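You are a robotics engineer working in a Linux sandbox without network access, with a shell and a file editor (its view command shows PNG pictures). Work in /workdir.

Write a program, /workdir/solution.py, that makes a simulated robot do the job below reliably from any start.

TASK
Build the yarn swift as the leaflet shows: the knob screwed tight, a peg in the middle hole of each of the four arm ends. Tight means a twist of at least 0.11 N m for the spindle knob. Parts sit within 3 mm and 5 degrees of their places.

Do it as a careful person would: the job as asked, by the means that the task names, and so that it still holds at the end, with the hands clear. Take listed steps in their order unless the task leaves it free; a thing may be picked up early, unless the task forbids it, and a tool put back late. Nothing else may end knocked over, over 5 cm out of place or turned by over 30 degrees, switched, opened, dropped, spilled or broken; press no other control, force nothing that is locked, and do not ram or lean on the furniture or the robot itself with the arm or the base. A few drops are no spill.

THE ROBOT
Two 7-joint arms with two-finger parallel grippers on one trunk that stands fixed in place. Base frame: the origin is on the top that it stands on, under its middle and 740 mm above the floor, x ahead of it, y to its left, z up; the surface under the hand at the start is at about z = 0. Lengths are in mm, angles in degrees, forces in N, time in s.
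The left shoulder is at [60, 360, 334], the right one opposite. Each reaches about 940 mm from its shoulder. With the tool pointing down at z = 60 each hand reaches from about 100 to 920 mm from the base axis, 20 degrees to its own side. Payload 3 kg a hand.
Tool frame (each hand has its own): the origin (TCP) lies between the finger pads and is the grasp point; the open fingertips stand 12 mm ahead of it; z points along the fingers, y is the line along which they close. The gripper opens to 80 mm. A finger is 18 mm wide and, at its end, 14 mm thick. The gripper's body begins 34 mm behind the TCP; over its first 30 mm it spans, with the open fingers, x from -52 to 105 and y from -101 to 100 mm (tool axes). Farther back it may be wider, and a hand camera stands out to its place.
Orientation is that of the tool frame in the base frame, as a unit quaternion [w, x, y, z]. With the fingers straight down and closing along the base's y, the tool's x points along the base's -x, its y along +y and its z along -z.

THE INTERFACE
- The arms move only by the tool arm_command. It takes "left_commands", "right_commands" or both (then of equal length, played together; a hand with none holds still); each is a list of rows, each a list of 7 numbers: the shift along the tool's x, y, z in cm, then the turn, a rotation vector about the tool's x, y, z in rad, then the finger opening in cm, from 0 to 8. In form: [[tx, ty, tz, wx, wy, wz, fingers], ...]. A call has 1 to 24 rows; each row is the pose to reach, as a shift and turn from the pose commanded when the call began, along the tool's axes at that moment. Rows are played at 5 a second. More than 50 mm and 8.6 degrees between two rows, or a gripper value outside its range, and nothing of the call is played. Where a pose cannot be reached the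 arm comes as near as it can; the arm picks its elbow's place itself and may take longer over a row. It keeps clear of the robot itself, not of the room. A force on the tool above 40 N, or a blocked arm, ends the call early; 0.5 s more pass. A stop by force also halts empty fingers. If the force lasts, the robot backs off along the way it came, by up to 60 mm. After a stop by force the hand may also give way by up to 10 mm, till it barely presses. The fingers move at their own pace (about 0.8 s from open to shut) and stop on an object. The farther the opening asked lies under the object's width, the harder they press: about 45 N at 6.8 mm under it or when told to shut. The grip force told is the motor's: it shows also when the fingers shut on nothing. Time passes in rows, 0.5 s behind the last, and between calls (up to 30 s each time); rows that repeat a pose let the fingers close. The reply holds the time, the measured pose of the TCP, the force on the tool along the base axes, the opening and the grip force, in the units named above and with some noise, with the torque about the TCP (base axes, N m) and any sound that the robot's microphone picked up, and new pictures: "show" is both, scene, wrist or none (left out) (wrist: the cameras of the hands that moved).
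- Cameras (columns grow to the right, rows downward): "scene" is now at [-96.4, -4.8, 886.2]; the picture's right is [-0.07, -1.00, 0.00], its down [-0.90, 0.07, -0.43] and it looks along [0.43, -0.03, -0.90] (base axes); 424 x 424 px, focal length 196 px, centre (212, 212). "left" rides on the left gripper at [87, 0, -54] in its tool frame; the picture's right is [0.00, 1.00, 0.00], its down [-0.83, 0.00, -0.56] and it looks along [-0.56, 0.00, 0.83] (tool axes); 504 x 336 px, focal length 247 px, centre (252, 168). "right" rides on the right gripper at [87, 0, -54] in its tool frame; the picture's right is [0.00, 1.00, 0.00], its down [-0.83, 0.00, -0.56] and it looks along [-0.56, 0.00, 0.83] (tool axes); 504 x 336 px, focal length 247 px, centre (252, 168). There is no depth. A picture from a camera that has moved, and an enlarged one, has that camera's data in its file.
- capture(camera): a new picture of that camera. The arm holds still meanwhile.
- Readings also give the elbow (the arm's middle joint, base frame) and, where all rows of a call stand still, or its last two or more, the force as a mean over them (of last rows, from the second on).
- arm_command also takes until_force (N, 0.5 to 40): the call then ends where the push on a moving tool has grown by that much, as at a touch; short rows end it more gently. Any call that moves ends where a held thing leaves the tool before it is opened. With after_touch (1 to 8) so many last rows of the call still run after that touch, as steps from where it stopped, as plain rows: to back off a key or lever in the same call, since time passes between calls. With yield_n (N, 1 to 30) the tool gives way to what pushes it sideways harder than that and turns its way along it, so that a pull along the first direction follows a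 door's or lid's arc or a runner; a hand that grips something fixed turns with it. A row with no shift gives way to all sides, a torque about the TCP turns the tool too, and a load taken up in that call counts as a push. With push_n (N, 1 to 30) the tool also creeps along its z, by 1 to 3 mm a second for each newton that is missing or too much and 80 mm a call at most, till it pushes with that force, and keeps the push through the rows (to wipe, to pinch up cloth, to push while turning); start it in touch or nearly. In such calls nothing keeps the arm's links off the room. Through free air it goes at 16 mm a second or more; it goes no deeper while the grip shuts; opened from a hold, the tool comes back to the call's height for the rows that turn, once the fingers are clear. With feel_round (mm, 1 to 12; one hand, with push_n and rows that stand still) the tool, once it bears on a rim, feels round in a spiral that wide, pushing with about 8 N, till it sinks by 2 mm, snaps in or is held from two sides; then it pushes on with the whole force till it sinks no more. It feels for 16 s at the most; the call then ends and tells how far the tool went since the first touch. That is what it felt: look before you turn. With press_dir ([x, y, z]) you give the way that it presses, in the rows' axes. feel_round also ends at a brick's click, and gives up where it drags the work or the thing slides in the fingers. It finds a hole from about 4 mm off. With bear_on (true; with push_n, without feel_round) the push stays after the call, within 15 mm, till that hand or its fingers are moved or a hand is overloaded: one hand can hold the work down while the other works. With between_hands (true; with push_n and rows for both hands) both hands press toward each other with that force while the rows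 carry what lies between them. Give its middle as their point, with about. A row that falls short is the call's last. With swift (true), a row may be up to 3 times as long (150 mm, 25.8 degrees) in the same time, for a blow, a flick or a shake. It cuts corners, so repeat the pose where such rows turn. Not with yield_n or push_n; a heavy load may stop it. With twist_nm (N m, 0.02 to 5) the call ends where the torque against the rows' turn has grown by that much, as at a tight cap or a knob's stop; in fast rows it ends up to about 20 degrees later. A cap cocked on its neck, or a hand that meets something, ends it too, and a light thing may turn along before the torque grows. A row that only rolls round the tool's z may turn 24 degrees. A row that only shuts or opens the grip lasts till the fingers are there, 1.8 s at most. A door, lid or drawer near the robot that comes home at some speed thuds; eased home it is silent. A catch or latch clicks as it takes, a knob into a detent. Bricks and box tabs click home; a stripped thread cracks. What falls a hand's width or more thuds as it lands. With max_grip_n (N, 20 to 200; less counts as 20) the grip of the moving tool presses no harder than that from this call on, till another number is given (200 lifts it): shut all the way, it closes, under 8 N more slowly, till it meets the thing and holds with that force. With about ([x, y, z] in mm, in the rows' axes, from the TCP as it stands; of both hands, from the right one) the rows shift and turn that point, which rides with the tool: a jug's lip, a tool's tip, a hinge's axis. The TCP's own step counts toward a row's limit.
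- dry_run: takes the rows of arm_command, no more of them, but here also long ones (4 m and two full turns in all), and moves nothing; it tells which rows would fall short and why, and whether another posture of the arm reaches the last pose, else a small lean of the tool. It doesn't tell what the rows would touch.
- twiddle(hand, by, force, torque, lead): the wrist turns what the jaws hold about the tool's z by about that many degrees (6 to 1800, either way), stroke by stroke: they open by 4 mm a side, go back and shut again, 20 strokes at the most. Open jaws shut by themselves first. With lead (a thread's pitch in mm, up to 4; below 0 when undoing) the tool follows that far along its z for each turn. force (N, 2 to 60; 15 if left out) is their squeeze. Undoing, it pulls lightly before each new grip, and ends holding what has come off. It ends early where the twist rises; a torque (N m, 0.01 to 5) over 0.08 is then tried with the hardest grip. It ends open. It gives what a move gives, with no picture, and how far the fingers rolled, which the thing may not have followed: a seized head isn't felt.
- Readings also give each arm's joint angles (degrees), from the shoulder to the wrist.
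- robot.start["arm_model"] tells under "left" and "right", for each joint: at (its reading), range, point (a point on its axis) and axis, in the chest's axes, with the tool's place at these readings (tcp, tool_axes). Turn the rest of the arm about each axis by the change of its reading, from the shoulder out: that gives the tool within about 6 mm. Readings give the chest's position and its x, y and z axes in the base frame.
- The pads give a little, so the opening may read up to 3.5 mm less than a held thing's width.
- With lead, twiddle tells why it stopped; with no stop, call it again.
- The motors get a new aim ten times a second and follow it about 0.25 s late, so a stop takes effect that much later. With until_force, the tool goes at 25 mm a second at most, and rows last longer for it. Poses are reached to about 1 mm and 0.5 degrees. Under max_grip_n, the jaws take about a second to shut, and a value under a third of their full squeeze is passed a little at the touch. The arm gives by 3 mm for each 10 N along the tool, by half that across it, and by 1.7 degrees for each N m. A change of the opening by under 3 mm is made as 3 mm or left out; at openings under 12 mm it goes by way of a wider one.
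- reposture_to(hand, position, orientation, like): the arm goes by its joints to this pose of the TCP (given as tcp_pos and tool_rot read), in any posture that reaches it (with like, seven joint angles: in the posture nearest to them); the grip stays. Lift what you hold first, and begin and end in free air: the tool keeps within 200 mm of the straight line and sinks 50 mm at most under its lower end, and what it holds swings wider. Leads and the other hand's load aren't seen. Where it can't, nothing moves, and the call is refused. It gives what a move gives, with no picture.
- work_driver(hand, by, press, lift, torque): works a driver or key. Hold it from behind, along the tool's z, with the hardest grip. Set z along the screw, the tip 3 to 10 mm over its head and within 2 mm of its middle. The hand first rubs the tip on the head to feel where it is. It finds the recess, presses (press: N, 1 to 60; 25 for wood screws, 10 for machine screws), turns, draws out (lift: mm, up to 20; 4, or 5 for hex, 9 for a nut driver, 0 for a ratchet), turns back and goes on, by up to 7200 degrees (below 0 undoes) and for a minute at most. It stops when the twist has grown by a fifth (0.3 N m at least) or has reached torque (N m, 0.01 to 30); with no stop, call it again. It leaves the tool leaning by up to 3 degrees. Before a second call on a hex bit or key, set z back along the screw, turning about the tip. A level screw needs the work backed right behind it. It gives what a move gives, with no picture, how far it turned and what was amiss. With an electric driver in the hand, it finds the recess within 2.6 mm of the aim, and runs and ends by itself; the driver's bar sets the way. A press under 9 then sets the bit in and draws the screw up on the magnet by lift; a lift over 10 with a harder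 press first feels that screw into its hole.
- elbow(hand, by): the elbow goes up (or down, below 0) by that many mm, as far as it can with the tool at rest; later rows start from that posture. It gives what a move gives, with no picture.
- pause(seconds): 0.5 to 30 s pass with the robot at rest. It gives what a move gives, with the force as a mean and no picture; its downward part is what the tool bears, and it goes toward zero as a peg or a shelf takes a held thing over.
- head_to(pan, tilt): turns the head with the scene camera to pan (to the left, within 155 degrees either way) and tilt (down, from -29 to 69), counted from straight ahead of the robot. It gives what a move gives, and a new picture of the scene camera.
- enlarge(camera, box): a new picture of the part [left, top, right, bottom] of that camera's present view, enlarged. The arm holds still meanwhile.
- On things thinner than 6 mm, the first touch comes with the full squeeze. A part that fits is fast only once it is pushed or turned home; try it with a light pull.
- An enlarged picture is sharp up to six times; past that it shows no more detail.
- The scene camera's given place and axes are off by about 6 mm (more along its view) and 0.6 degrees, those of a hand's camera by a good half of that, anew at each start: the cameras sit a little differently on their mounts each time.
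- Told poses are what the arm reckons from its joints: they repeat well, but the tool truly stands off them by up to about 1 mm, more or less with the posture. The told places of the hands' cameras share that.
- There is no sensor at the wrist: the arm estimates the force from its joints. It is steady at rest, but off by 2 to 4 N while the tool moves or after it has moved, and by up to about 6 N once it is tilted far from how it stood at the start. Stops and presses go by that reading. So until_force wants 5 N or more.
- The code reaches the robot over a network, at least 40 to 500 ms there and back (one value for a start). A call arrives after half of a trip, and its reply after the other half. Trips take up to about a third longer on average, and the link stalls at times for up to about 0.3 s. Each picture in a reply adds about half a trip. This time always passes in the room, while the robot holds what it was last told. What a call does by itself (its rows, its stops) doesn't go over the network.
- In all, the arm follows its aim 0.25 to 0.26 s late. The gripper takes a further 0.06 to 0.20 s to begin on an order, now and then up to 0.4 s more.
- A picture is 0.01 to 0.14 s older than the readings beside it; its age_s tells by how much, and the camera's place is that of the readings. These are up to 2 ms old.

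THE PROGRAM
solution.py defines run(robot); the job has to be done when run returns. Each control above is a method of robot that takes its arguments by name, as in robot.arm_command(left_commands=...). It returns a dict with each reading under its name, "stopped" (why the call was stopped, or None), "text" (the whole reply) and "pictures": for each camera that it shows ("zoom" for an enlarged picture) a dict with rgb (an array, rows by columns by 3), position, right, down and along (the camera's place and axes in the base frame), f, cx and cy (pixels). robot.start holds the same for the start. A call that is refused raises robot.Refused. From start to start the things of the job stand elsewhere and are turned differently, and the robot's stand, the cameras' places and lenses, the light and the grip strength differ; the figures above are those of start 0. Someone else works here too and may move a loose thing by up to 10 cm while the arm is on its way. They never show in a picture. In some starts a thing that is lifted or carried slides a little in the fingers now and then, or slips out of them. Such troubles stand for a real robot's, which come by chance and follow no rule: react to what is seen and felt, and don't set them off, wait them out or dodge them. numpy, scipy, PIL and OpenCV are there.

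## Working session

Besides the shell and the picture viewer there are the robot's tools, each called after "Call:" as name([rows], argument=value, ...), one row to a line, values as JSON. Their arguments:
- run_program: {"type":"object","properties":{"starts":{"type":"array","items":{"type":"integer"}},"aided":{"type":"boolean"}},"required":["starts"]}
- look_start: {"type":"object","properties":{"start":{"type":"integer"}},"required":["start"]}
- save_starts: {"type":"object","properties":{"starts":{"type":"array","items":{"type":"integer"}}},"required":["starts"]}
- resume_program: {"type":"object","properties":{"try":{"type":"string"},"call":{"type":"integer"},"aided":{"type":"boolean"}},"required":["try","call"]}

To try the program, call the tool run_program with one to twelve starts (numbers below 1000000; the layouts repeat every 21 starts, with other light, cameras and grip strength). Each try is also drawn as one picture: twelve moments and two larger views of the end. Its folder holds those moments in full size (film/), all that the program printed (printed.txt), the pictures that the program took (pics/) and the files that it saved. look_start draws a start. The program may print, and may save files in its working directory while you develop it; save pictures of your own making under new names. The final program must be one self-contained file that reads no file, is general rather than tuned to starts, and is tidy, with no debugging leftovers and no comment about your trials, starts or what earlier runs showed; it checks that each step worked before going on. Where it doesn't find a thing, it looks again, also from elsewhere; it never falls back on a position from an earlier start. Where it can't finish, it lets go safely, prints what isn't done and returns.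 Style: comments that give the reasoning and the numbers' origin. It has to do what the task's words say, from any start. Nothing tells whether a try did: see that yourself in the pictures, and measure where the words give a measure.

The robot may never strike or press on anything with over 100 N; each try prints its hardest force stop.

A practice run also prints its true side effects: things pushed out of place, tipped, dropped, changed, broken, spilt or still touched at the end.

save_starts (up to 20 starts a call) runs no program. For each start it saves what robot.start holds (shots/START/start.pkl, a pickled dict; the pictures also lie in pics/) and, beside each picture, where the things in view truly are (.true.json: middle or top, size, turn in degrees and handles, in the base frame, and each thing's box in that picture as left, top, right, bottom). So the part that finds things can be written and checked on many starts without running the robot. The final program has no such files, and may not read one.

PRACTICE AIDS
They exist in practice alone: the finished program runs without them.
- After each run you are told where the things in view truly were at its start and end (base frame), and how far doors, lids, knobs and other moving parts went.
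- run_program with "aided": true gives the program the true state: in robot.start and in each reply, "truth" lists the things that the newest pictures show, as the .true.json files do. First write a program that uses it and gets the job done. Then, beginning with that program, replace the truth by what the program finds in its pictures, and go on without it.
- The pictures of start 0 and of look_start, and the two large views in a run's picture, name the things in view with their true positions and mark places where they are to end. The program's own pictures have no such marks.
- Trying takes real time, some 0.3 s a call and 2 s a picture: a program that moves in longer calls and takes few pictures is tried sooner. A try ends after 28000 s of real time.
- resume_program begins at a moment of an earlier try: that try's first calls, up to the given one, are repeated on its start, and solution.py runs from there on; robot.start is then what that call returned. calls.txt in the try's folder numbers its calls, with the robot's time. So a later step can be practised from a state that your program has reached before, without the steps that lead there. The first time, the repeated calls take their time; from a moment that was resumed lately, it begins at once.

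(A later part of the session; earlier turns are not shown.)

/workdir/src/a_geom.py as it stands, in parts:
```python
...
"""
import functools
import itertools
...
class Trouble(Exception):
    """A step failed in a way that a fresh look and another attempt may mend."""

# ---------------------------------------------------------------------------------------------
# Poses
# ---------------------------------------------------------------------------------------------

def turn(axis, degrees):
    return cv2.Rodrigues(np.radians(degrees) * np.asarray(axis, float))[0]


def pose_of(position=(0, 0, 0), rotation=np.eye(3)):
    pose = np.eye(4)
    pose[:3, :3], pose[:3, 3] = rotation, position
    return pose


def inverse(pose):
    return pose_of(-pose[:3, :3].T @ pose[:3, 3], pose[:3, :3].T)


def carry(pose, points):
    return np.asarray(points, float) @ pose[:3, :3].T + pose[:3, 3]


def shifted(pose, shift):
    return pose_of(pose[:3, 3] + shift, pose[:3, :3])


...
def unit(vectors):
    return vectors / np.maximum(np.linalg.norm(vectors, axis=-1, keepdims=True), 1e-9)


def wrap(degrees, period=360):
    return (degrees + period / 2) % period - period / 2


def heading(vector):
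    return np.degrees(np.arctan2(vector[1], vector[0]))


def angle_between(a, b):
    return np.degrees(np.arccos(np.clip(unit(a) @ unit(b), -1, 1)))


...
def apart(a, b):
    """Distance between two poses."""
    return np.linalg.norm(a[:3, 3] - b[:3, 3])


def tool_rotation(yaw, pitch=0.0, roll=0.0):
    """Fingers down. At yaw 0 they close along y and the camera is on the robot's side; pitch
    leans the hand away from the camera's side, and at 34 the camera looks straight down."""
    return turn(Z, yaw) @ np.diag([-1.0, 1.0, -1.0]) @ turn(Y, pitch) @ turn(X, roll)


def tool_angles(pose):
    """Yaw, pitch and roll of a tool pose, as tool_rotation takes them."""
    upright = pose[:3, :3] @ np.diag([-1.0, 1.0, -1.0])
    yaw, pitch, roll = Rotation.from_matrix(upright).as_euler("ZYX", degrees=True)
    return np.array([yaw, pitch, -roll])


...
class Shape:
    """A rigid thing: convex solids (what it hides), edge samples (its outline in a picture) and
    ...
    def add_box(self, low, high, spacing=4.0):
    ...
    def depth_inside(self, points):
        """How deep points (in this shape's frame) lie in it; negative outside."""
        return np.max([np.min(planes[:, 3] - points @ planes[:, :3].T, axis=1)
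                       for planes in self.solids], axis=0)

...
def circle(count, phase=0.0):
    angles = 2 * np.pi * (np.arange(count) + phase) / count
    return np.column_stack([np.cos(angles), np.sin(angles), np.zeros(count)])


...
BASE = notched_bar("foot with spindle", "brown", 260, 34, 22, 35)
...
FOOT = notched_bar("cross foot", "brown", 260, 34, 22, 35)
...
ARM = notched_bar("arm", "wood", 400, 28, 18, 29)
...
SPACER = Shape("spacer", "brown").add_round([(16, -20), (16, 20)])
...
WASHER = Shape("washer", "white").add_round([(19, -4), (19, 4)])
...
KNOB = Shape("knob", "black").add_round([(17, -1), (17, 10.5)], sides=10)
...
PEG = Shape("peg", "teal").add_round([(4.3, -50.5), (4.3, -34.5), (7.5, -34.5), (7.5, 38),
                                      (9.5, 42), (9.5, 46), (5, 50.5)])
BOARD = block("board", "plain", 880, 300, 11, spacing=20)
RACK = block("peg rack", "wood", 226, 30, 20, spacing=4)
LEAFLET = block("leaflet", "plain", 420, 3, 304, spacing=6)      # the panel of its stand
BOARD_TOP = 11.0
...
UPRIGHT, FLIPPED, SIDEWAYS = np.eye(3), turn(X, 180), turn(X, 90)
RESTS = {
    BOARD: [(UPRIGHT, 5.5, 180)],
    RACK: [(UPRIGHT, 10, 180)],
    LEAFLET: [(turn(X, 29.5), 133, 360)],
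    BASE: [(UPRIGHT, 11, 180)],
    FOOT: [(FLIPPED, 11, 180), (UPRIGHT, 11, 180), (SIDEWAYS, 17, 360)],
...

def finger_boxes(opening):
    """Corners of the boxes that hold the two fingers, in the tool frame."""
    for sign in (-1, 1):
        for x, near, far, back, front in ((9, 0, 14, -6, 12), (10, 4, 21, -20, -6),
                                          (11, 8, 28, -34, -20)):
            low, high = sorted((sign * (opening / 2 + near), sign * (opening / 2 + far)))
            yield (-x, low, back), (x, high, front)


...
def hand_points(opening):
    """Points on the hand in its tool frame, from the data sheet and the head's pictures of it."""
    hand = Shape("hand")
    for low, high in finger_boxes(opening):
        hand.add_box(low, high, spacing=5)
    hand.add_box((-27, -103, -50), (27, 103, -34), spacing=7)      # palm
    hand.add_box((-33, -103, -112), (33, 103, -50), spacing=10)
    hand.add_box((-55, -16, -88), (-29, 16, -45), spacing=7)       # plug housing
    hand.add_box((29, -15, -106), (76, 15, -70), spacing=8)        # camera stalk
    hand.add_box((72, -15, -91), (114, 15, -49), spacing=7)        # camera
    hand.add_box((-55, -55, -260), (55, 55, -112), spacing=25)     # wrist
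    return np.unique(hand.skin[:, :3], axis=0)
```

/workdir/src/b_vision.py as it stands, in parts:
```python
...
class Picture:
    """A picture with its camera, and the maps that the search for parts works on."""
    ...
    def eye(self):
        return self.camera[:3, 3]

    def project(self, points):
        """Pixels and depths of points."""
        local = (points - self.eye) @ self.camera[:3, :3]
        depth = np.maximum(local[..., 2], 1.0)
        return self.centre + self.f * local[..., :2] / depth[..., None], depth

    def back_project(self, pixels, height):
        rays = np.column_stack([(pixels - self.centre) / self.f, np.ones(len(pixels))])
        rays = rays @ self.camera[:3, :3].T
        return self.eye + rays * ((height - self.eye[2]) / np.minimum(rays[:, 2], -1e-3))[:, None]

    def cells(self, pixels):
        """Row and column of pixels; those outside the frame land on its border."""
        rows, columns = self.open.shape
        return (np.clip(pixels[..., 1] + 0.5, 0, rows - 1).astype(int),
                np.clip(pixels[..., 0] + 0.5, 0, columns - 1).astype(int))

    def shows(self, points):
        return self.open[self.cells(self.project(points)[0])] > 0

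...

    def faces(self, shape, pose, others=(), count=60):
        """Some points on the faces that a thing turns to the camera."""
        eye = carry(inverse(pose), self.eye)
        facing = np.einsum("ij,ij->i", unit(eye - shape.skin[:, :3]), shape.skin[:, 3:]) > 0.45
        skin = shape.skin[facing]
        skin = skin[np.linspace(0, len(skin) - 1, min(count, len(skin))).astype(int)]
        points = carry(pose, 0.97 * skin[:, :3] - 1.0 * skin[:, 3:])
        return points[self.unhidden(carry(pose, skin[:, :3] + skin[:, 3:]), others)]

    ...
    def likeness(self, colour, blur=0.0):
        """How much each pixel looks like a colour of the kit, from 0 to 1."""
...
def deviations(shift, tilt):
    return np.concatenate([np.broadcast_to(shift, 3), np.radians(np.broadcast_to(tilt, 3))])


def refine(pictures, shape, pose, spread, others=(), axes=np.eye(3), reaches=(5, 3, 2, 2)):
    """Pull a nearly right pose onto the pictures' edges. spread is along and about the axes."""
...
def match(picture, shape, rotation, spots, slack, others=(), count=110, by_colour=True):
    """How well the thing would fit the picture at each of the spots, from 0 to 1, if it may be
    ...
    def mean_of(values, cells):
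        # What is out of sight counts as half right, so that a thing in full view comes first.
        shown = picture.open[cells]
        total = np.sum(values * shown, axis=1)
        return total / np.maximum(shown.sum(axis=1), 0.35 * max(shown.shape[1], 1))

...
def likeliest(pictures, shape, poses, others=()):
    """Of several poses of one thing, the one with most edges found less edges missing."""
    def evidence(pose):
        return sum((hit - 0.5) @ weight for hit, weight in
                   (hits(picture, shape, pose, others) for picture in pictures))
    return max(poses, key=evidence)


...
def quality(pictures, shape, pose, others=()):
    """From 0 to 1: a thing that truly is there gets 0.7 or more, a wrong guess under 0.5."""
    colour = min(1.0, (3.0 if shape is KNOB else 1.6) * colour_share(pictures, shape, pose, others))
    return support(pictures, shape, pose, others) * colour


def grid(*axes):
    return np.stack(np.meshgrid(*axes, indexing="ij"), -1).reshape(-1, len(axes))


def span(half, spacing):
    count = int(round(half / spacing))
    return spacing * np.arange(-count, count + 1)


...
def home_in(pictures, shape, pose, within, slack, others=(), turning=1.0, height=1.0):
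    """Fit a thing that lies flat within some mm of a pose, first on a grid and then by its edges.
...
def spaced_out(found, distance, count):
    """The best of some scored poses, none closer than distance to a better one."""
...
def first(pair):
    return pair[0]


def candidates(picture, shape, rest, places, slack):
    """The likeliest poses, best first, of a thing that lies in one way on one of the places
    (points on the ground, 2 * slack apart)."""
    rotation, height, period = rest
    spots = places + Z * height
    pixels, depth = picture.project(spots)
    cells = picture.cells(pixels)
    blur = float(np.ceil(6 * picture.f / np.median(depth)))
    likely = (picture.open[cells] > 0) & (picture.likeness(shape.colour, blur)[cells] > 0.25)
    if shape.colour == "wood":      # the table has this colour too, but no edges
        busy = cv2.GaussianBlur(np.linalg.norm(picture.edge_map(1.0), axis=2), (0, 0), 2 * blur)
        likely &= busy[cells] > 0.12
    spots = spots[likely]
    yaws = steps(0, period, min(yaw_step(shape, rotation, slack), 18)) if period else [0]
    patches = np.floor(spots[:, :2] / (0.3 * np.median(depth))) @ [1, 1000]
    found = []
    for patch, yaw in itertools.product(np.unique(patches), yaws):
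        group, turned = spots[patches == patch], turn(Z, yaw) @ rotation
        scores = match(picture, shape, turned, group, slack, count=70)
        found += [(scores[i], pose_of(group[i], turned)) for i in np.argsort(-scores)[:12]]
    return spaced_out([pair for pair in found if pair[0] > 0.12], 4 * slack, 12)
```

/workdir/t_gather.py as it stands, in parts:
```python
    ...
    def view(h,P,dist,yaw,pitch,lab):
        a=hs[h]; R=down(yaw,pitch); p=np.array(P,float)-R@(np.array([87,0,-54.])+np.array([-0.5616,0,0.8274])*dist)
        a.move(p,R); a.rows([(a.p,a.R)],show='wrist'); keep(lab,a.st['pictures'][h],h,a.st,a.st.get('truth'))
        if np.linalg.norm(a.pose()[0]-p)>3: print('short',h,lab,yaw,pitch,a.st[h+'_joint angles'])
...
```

```bash
cd /workdir && python3 - <<'E'
import re
p='src/a_geom.py'; s=open(p).read()
s=s.replace('''    hand.add_box((72, -15, -91), (114, 15, -49), spacing=7)        # camera
    hand.add_box((-55, -55, -260), (55, 55, -112), spacing=25)     # wrist
    return np.unique(hand.skin[:, :3], axis=0)
''','''    hand.add_box((-55, -55, -260), (55, 55, -112), spacing=25)     # wrist
    camera = Shape("camera").add_box((-16, -15, -30), (16, 15, 0), spacing=6)
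    lens = pose_of(LENS, turn(Y, -CAMERA_LEAN))
    return np.unique(np.vstack([hand.skin[:, :3], carry(lens, camera.skin[:, :3])]), axis=0)
''')
s=s.replace('''def finger_boxes(opening):''','''LENS, CAMERA_LEAN = np.array([87.0, 0.0, -54.0]), 34.0      # the hand camera, in the tool frame


def finger_boxes(opening):''')
open(p,'w').write(s)
p='src/b_vision.py'; s=open(p).read()
s=s.replace("        # What is out of sight counts as half right, so that a thing in full view comes first.\n","        # At least a third of the thing has to be in sight for a full score.\n")
s=s.replace('''    blur = float(np.ceil(6 * picture.f / np.median(depth)))
    likely = (picture.open[cells] > 0) & (picture.likeness(shape.colour, blur)[cells] > 0.25)
''','''    shown = picture.open[cells] > 0
    if not shown.any():
        return []
    distance = np.median(depth[shown])
    blur = float(np.ceil(6 * picture.f / distance))
    likely = shown & (picture.likeness(shape.colour, blur)[cells] > 0.25)
''').replace("(0.3 * np.median(depth))","(0.3 * distance)")
s=s.replace('''    def faces(self, shape''','''    def share(self, shape, pose, others=()):
        """How much of a thing's outline is in sight."""
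        points, _, _, _, weight = self.outline(shape, pose, others)
        return weight @ self.shows(points) / max(self.outline(shape, pose)[4].sum(), 1e-9)

    def faces(self, shape''')
s=s.replace('''

# ---------------------------------------------------------------------------------------------
# Fitting a model''','''

def stitched(tiles):
    """One shot out of several enlargements of the same view."""
    f = min(tile["f"] for tile in tiles)
    corners = np.array([(np.array(corner) - (tile["cx"], tile["cy"])) * f / tile["f"]
                        for tile in tiles for corner in ((0, 0), tile["rgb"].shape[1::-1])])
    centre = -corners.min(axis=0)
    columns, rows = (corners.max(axis=0) + centre).astype(int)
    rgb = np.zeros((rows, columns, 3), np.uint8)
    for tile in tiles:
        scale = f / tile["f"]
        offset = centre - scale * np.array([tile["cx"], tile["cy"]]) + (scale - 1) / 2
        cv2.warpAffine(np.asarray(tile["rgb"], np.uint8), np.column_stack([scale * np.eye(2), offset]),
                       (int(columns), int(rows)), rgb, cv2.INTER_LINEAR, cv2.BORDER_TRANSPARENT)
    return dict(tiles[0], rgb=rgb, f=f, cx=centre[0], cy=centre[1])


# ---------------------------------------------------------------------------------------------
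# Fitting a model''')
s=s.replace('''    def cells(self, pixels):''','''    def box_around(self, points):
        """Left, top, right and bottom of the part of the frame that shows some points."""
        pixels = np.clip(self.project(points)[0], 0, self.open.shape[::-1])
        return [float(value) for value in (*pixels.min(axis=0), *pixels.max(axis=0))]

    def cells(self, pixels):''')
open(p,'w').write(s)
E
cat > src/c_bench.py <<'E'


# ---------------------------------------------------------------------------------------------
# What is on the bench
# ---------------------------------------------------------------------------------------------

BENCH_X, BENCH_Y = (130, 750), (-720, 720)      # as much of the table as the hands can work on
FOUND = 0.6                                     # the least quality that counts as a sighting
KIT = [LEAFLET, BASE, FOOT, ARM, ARM, PEG, PEG, PEG, PEG, RACK, SPACER, WASHER, WASHER, KNOB]
FIXTURES = (LEAFLET, RACK)


class Thing:
    """A thing and where it was last seen. One that is held or mounted rides with its carrier."""

    def __init__(self, shape):
        self.shape = shape
        self.forget()

    def __iter__(self):
        return iter((self.shape, self.pose))

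    @property
    def pose(self):
        return self.local if self.carrier is None else self.carrier.pose @ self.local

    @property
    def position(self):
        return self.pose[:3, 3]

    def put(self, pose, carrier=None):
        self.local = pose if carrier is None else inverse(carrier.pose) @ pose
        self.carrier, self.lost = carrier, False

    def forget(self):
        self.local, self.carrier, self.lost = pose_of(-1000 * Z), None, True


class Bench:
    """The things as they were last seen."""

    def __init__(self):
        self.board = None
        self.things = [Thing(shape) for shape in KIT]
        self.base = self.things[KIT.index(BASE)]
        self.clutter = np.zeros((0, 3))      # the top of whatever else lies there

    def loose(self, *shapes):
        return [thing for thing in self.things
                if thing.shape in shapes and thing.carrier is None and not thing.lost]

    def lost(self):
        return [thing for thing in self.things if thing.lost]

    def besides(self, *these):
        return [thing for thing in self.things if thing not in these and not thing.lost]

    def on_board(self, points, margin=0.0):
        """Which points are over the board, by at least margin from its edge."""
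        if self.board is None:
            return np.zeros(len(points), bool)
        corner = BOARD.skin[:, :2].max(axis=0) - margin
        return np.all(np.abs(carry(inverse(self.board), points)[:, :2]) < corner, axis=1)

    def ground(self, points):
        return BOARD_TOP * self.on_board(points)

    def places(self, spacing, around=None, within=0.0):
        """Points on the ground: all over the bench, or within some mm of a point."""
        points = grid(np.arange(*BENCH_X, spacing), np.arange(*BENCH_Y, spacing), [0.0])
        if around is not None:
            points = points[np.hypot(*(points - around)[:, :2].T) < within]
        return points + np.outer(self.ground(points), Z)

    def lie(self, pictures, shape, pose, others, within, height):
        """Fit a thing near a pose. A bar's outline is much the same on any of its faces, so each
        is tried, and an arm's holes also match when it is one hole off."""
        poses = [home_in(pictures, shape, pose, within, max(1.5, within / 6), others,
                         0 if is_round(shape, pose) else 1, height)]
        if shape is ARM:
            poses += [home_in(pictures, shape, shifted(poses[0], off * poses[0][:3, 0]), 3, 1.5,
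                              others, 0.5, height) for off in (-60, -30, 30, 60)]
        if shape in (FOOT, ARM):
            best = likeliest(pictures, shape, poses, others)
            middle, yaw = best[:3, 3], heading(best[:3, 0])
            floor = middle[2] - np.abs(best[2, 1:3]) @ shape.skin[:, 1:3].max(axis=0)
            for rotation, over, period in RESTS[shape]:
                for extra in range(0, period, 180):
                    guess = pose_of([*middle[:2], floor + over], turn(Z, yaw + extra) @ rotation)
                    poses.append(home_in(pictures, shape, guess, 4, 1.5, others, 0.5, height))
        return likeliest(pictures, shape, poses, others)

    def lean(self, pictures, shape, pose, others):
        """Fit a thing that may be propped up on the board's edge or on another thing."""
        if shape in (FOOT, ARM, PEG):
            along = pose[:3, 2 if shape is PEG else 0]
            tilts = [turn(unit(np.cross(along, Z)), a) for a in (-18, -11, -5, 5, 11, 18)]
            tilts += [turn(along, a) for a in (-25, 25)]
        else:
            tilts = [turn(axis, a) for axis in circle(8) for a in (18, 36)]
        fits = []
        for tilt, lift in [(tilt, 0) for tilt in tilts] + [(np.eye(3), 10), (np.eye(3), 21)]:
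            guess = pose_of(pose[:3, 3], tilt @ pose[:3, :3])
            points = carry(guess, shape.skin[:, :3])
            lowest = points[points[:, 2].argmin()][None]
            guess = shifted(guess, Z * (self.ground(lowest)[0] + lift - lowest[0, 2]))
            spots = guess[:3, 3] + grid(span(12, 3), span(12, 3), [0])
            scores = sum(match(p, shape, guess[:3, :3], spots, 2, others) for p in pictures)
            fits.append((scores.max(), pose_of(spots[scores.argmax()], guess[:3, :3])))
        poses = [refine(pictures, shape, guess, deviations((8, 8, 4), 12), others,
                        reaches=(8, 5, 4, 3, 2, 2))
                 for _, guess in sorted(fits, key=first, reverse=True)[:4]]
        return likeliest(pictures, shape, poses, others)

    def search(self, picture, shape, count, others, around=None, within=0.0, height=1.0):
        """Up to count poses of things of a shape in a picture, the best first."""
        slack = 8.0 if shape in (BOARD, LEAFLET) else 3.5
        places, found, doubtful = self.places(2 * slack, around, within), [], []

        def known():
            return list(others) + [(shape, pose) for _, pose in found]

        def offer(pose):
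            score = quality([picture], shape, pose, known())
            if score > FOUND and is_free(shape, pose, known()):
                found.append((score, pose))
            else:
                doubtful.append((score, pose))

        for rest in RESTS[shape][:1 if shape in (FOOT, ARM) else None]:
            for pose in candidates(picture, shape, rest, places, slack)[:count + 4]:
                if sum(score > 0.75 for score, _ in found) < count and is_free(shape, pose, known()):
                    offer(self.lie([picture], shape, pose, known(), 2.5 * slack, height))
        for score, pose in sorted(doubtful, key=first, reverse=True)[:3]:
            if len(found) < count and score > 0.25 and is_free(shape, pose, known()):
                offer(self.lean([picture], shape, pose, known()))
        return [pose for _, pose in sorted(found, key=first, reverse=True)[:count]]

    def take_stock(self, picture, height=1.0):
        """Search a picture for the things that are lost."""
        for shape in dict.fromkeys(thing.shape for thing in self.lost()):
            lost = [thing for thing in self.lost() if thing.shape is shape]
            pegs = [peg.position for peg in self.loose(PEG)]
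            # The rack has the arms' colour and no holes to be seen: it is sought under the pegs.
            near = (np.median(pegs, axis=0), 120) if shape is RACK and pegs else (None, 0)
            for pose in self.search(picture, shape, len(lost), self.besides(), *near, height):
                thing = min(lost, key=lambda thing: apart(thing.pose, pose))
                thing.put(pose)
                lost.remove(thing)

    def refit(self, pictures, thing, thorough=False):
        """Bring a loose thing's pose up to date. If it is not there, it counts as lost."""
        shape, others = thing.shape, self.besides(thing)
        shares = [picture.share(shape, thing.pose, others) for picture in pictures]
        pictures = [picture for picture, share in zip(pictures, shares) if share > 0.35]
        if not pictures:
            return
        pose = refine(pictures, shape, thing.pose, deviations((5, 5, 1), (0.4, 0.4, 3)), others)
        score = quality(pictures, shape, pose, others)
        if thorough or score < 0.8:
            flat = home_in(pictures, shape, thing.pose, 15, 2.5, others, not is_round(shape, pose))
            pose = likeliest(pictures, shape, [pose, flat], others)
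            score = quality(pictures, shape, pose, others)
        if thorough and (score < 0.8 or shape in (WASHER, KNOB)):
            poses = [pose, self.lie(pictures, shape, pose, others, 4, 1.0)]
            leaning = self.lean(pictures, shape, pose, others)
            # A free fit always matches a little better; a true lean is plainly another pose.
            if angle_between(leaning[:3, 2], pose[:3, 2]) > 4 or apart(leaning, pose) > 3:
                poses.append(leaning)
            pose = likeliest(pictures, shape, poses, others)
            score = quality(pictures, shape, pose, others)
        if score > FOUND:
            thing.put(pose)
        elif shape not in FIXTURES and (thorough or max(shares) > 0.7):
            thing.lost = True

    def refresh(self, pictures, wanted=None):
        """Bring everything that some hand pictures show up to date, the wanted thing with care."""
        if pictures[-1].share(BOARD, self.board, self.besides()) > 0.15:
            self.board = refine(pictures[-1:], BOARD, self.board, deviations((3, 3, 0.3), (0, 0, 0.4)),
                                self.besides(), reaches=(8, 5, 3, 2))
        for thing in self.loose(*KIT):
            self.refit(pictures, thing, thing is wanted)
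        self.take_stock(pictures[-1])

    def note_clutter(self, picture):
        """Cloth of a strong colour lies beside the kit. It is taken as a heap up to 75 mm high."""
        vivid = cv2.morphologyEx(np.uint8(picture.likeness("vivid", 2.0) > 0.5), cv2.MORPH_OPEN,
                                 np.ones((9, 9), np.uint8))
        inside = cv2.distanceTransform(vivid, cv2.DIST_L2, 3)
        pixels = np.argwhere(vivid[::2, ::2])[:, ::-1] * 2
        points = picture.back_project(pixels, 15.0)
        points[:, 2] = np.minimum(75, 20 + 2 * inside[pixels[:, 1], pixels[:, 0]])
        self.clutter = points[~self.on_board(points, -10) & (points[:, 0] < BENCH_X[1])]


def is_free(shape, pose, others):
    """Two things can't be in one place."""
    core = carry(pose, 0.8 * shape.skin[::3, :3])
    return all(np.mean(other.depth_inside(carry(inverse(where), core)) > -2) <= 0.3
               for other, where in others)


def is_round(shape, pose):
    """Whether a thing looks the same however it is turned about the vertical."""
    return shape in (SPACER, WASHER, PEG) and abs(pose[2, 2]) > 0.9


class Room:
    """A height map of the bench with some of its things, to keep the hand clear of them."""

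    CELL, CORNER, SIZE = 2.0, np.array([-100, -900]), (550, 900)

    def __init__(self, bench, things):
        points = np.vstack([bench.clutter] + [carry(pose, shape.skin[:, :3]) for shape, pose in things])
        self.top = np.full(self.SIZE, -100, np.float32)
        np.maximum.at(self.top, self.cells(points), points[:, 2])
        # Fingertips may come within a millimetre of the ground, but stay 4 mm off the board's edge.
        middles = grid(*map(np.arange, self.SIZE), [0]) * self.CELL + [*self.CORNER, 0]
        self.floor = (1 + BOARD_TOP * bench.on_board(middles, -4)).reshape(self.SIZE)
        self.levels = {}

    def cells(self, points):
        cells = np.rint((points[..., :2] - self.CORNER) / self.CELL).astype(int)
        return tuple(np.moveaxis(np.clip(cells, 0, np.subtract(self.SIZE, 1)), -1, 0))

    def lift(self, points, margin):
        """By how much points would have to rise to clear everything by a margin."""
        if margin not in self.levels:
            size = 2 * int(np.ceil(margin / self.CELL)) + 1
            disc = cv2.getStructuringElement(cv2.MORPH_ELLIPSE, (size, size))
            self.levels[margin] = np.maximum(cv2.dilate(self.top, disc) + margin, self.floor)
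        return np.max(self.levels[margin][self.cells(points)] - points[:, 2])

    def over_floor(self, points):
        return np.min(points[:, 2] - self.floor[self.cells(points)])

    def crowding(self, points):
        """A cost for how close points come to things: nothing at 16 mm, endless under 3 mm."""
        cost = 0.0
        for margin, more in ((16, 1.0), (10, 2.0), (6, 6.0), (3, np.inf)):
            if self.lift(points, margin) <= 0.01:
                break
            cost += more
        return cost

    def gaps(self):
        """For each cell, how far it is from the nearest thing."""
        return self.CELL * ndimage.distance_transform_edt(self.top < 0)
E
cat > src/d_hand.py <<'E'


# ---------------------------------------------------------------------------------------------
# The hands
# ---------------------------------------------------------------------------------------------

class Hand:
    """One arm. Rows count from the commanded pose, which no reading gives, so it is kept here."""

    def __init__(self, robot, side):
        self.robot, self.side = robot, side
        self.outward = 1 if side == "left" else -1
        self.shoulder = np.add(robot.start["chest position"], robot.start["arm_model"][side]["point"][0])
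        self.correction = np.eye(4)          # of the camera's told place
        self.calibrated = self.parked = False
        self.held = None
        self.note(robot.start)
        self.aim, self.opening = self.pose, 80

    def note(self, reply):
        w, x, y, z = reply[self.side + "_tool_rot"]
        self.pose = pose_of(reply[self.side + "_tcp_pos"], Rotation.from_quat([x, y, z, w]).as_matrix())
        self.force = np.array(reply[self.side + "_contact_force"])
        self.torque = np.array(reply[self.side + "_torque"])
        self.width = reply[self.side + "_grip_width"]
        self.reply = reply

    def rows(self, poses):
        moves = [inverse(self.aim) @ pose for pose in poses]
        rows = [[*move[:3, 3] / 10, *Rotation.from_matrix(move[:3, :3]).as_rotvec(), self.opening / 10]
                for move in moves]
        return {self.side + "_commands": np.array(rows).tolist()}

    def play(self, poses, **options):
        """Run through poses. False if a touch that the options ask for ends it early."""
        self.parked = False
        for start in range(0, len(poses), 20):      # 20 rows turn by less than half a turn
            some = poses[start:start + 20]
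            self.note(self.robot.arm_command(**self.rows(some), **options))
            stopped = self.reply["stopped"]
            self.aim = self.pose if stopped else some[-1]
            if self.held is not None and self.width < 0.6 * GRIPS[self.held.shape].width:
                thing, self.held = self.held, None
                thing.forget()
                raise Trouble(f"the {thing.shape.name} slipped out of the fingers")
            if stopped and not options.keys() & {"until_force", "twist_nm"}:
                raise Trouble(f"the {self.side} arm was stopped: {stopped}")
            if stopped:
                return False
        return True

    def easiest_yaw(self, position):
        """The yaw at which the last joint is in the middle of its range of -209 to 119 degrees."""
        return heading(position - self.shoulder) - 45 * self.outward

    def coordinates(self, pose):
        """Position, yaw, pitch and roll, with the yaw counted the way the wrist has to turn."""
        yaw, pitch, roll = tool_angles(pose)
        easiest = self.easiest_yaw(pose[:3, 3])
        return np.array([*pose[:3, 3], easiest + wrap(yaw - easiest), pitch, roll])

    def strain(self, pose):
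        """A cost for how near a pose is to the limits of the arm; endless beyond them."""
        if pose[2, 2] > -0.5:
            return np.inf
        twist = abs(wrap(heading(pose[:3, 1]) - 90 - self.easiest_yaw(pose[:3, 3])))
        stretch = np.linalg.norm(carry(pose, -207 * Z) - self.shoulder)      # to the wrist
        if twist > 140 or not 280 < stretch < 800:
            return np.inf
        return 3 * (twist / 120) ** 4 + 3 * ((stretch - 530) / 220) ** 4

    def path(self, start, goal, mm=40.0, degrees=8.0):
        a, b = self.coordinates(start), self.coordinates(goal)
        yaw, pitch, roll = np.abs(b - a)[3:]
        count = int(max(apart(start, goal) / mm, np.hypot(yaw + roll, pitch) / degrees)) + 1
        return [pose_of(c[:3], tool_rotation(*c[3:])) for c in np.linspace(a, b, count + 1)[1:]]

    def move(self, goal, mm=40.0, degrees=8.0, **options):
        return self.play(self.path(self.aim, goal, mm, degrees), **options)

    def glide(self, goal, mm=40.0, degrees=8.0):
        """A move through free air, after which a plain miss shows that the aim was not as kept."""
        self.move(goal, mm, degrees)
        miss = Rotation.from_matrix(self.aim[:3, :3].T @ self.pose[:3, :3]).magnitude()
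        if apart(self.aim, self.pose) > 1.2 or np.degrees(miss) > 0.4:
            self.aim = self.pose

    def settle(self, goal, mm=20.0):
        """Go to a pose in free air as exactly as the joints' friction allows."""
        self.glide(goal, mm)
        for _ in range(4):
            miss = goal[:3, 3] - self.pose[:3, 3]
            if np.linalg.norm(miss * [1, 1, 0.4]) < 0.45:
                return
            self.aim = shifted(self.aim, 0.7 * (self.pose[:3, 3] - self.aim[:3, 3]))
            self.glide(goal)
        if apart(goal, self.pose) > 2:
            raise Trouble(f"the {self.side} hand does not get to its place")

    def reaches(self, poses):
        """Whether the arm can go through some poses, one after the other."""
        legs = itertools.pairwise([self.aim] + poses)
        rows = [pose for start, goal in legs for pose in self.path(start, goal, 1000, 90)]
        return "every row is in reach" in self.robot.dry_run(**self.rows(rows[:24]))["text"]

    def open(self, opening):
        self.opening, self.held = opening, None
        self.play([self.aim] * 2)

    def shut(self):
        self.opening = 0
        self.play([self.aim] * 2)

    def look(self):
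        self.play([self.aim], show="wrist")
        return Picture(self.reply["pictures"][self.side], self.correction, self.pose, self.width)

    def zoom(self, picture, point, radius):
        """An enlargement of the picture just taken, round a point."""
        corners = point + radius * grid((-1.5, 1.5), (-1, 1), [0]) @ picture.camera[:3, :3].T
        reply = self.robot.enlarge(camera=self.side, box=picture.box_around(corners))
        return Picture(reply["pictures"]["zoom"], self.correction, self.pose, self.width)

    def points(self):
        """Points on the hand and on what it holds, in the tool frame."""
        if self.held is None:
            return hand_points(self.opening)
        load = carry(self.held.local, self.held.shape.skin[:, :3])
        return np.vstack([hand_points(round(self.width)), load])


def viewpoint(point, yaw, pitch, distance):
    """The tool pose at which the hand camera looks at a point from a distance."""
    rotation = tool_rotation(yaw, pitch)
    return pose_of(point - rotation @ (LENS + distance * turn(Y, -CAMERA_LEAN) @ Z), rotation)
E
cat > src/e_plan.py <<'E'


# ---------------------------------------------------------------------------------------------
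# Choosing grips
# ---------------------------------------------------------------------------------------------

# How a thing is gripped: its width between the pads, the height of the fingertips over its middle,
# the angle between yaws that suit it, the pitches and the distances of the grip from its hole
# (each with the best first). Leaning the hand by about 34 degrees takes the palm out of the
# spindle's way and puts the camera straight over the hole.
Grip = collections.namedtuple("Grip", "width tips yaw_step pitches offsets")
GRIPS = {
    FOOT: Grip(34, -4.0, 180, (36, 24, 12, 0, -15), (35, 55, 80)),
    ARM: Grip(28, -6.0, 180, (34, 20, 5, -15), (32, 55, 80)),
    SPACER: Grip(32, 5.0, 15, (34, 20, 0, -20, -35, -45), (0,)),
    WASHER: Grip(38, -2.8, 15, (32, 16, 0, -16), (0,)),
    KNOB: Grip(33, -4.5, 36, (0, 18, 34, -18, -35, -45), (0,)),
    PEG: Grip(15, 14.5, 15, (0, 18, -18, -35, -45), (0,)),
}
Plan = collections.namedtuple("Plan", "cost hand grip opening place")


def grips_on(thing, room, upright=False):
    """The ways in which the fingers fit round a thing: cost, tool pose in the thing's frame, opening."""
    grip = GRIPS[thing.shape]
    ways = itertools.product((UPRIGHT, FLIPPED), range(0, 360, grip.yaw_step),
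                             enumerate(grip.pitches[:1] if upright else grip.pitches), enumerate(grip.offsets))
    for up, yaw, (rank, pitch), (far, offset) in ways:
        # The pad's lowest corner is 12 mm ahead of the TCP and 9 mm beside it.
        height = grip.tips + 12 * np.cos(np.radians(pitch)) + 9 * abs(np.sin(np.radians(pitch)))
        local = pose_of(up @ turn(Z, yaw) @ [offset, 0, height], up @ tool_rotation(yaw, pitch))
        tool = thing.pose @ local
        if tool[2, 2] > -0.5:
            continue
        # A thing that lies on its side or leans has to be taken higher up.
        higher = max(0.0, -room.over_floor(carry(tool, hand_points(grip.width + 12))))
        if higher > (10 if abs(thing.pose[2, 2]) < 0.8 else 2):
            continue
        tool = shifted(tool, higher * Z)
        for spare, doubt in ((12, 0), (6, 4)):
            cost = room.crowding(carry(tool, hand_points(grip.width + spare)))
            if cost < np.inf:
                yield cost + doubt + rank + 2 * far + higher / 2, inverse(thing.pose) @ tool, grip.width + spare
                break


def alike(shape, pose):
    """All poses, for a round thing every 30 degrees, in which a thing sits as it does in this one."""
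    flips = (UPRIGHT, FLIPPED) if shape in (SPACER, WASHER) else (UPRIGHT,)
    yaws = range(0, 360, 180 if shape in (FOOT, ARM) else 30)
    return [pose @ pose_of(rotation=turn(Z, yaw) @ flip) for yaw in yaws for flip in flips]


def best_place(hand, room, grip, opening, goals, drop):
    """The cheapest way to bring a gripped thing to one of its goals, as cost and tool pose. The
    hand may stay up to drop mm short of it, where the thing slides the rest of the way."""
    best = (np.inf, None)
    for goal in goals:
        tool = goal @ grip
        cost = hand.strain(tool)
        if cost < best[0]:
            points = carry(tool, hand_points(opening))
            short = max(0.0, room.lift(points, 3))
            if short <= drop:
                cost += max(0, short - 3) + room.crowding(points + Z * (short + 3)) / 2
                best = min(best, (cost, tool), key=first)
    return best


def plans(hands, room, thing, goals, drop, upright=False):
    """Ways to take a thing to one of its goals, the best first."""
    picks = [(cost + hand.strain(thing.pose @ grip), hand, grip, opening)
             for cost, grip, opening in grips_on(thing, room, upright) for hand in hands]
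    found = []
    for cost, hand, grip, opening in sorted(picks, key=first):
        if cost == np.inf or sum(plan.cost < cost + 2 for plan in found) >= 6:
            break
        more, place = best_place(hand, room, grip, opening, goals, drop)
        if place is not None:
            found.append(Plan(cost + more, hand, grip, opening, place))
    return sorted(found, key=first)


def free_spots(bench, thing, rest, planned):
    """Poses on the board in which a thing lies well clear of the others and of what is planned."""
    rotation, height, _ = rest
    room = Room(bench, bench.besides(thing) + planned)
    gaps, spots = room.gaps(), bench.places(10)
    spots = spots[bench.on_board(spots, 22)] + Z * height
    along = heading(bench.board[:3, 0])
    found = []
    for yaw in (along, along + 90) if thing.shape in (FOOT, ARM) or rotation is SIDEWAYS else (0,):
        outline = thing.shape.skin[::len(thing.shape.skin) // 80, :3] @ (turn(Z, yaw) @ rotation).T
        points = spots[:, None] + outline
        gap = gaps[room.cells(points)].min(axis=1)
        borne = bench.on_board(points.reshape(-1, 3)).reshape(len(spots), -1).mean(axis=1)
        scores = np.minimum(gap, 60) + 60 * borne - 0.03 * np.linalg.norm(spots - thing.position, axis=1)
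        found += [(scores[i], pose_of(spots[i], turn(Z, yaw) @ rotation))
                  for i in np.flatnonzero((gap > 12) & (borne > 0.75))]
    return spaced_out(found, 60, 3)
E
sed -i 's/^import functools/import collections\nimport functools/' src/a_geom.py; python3 --version
```

```text
Python 3.13.15
```

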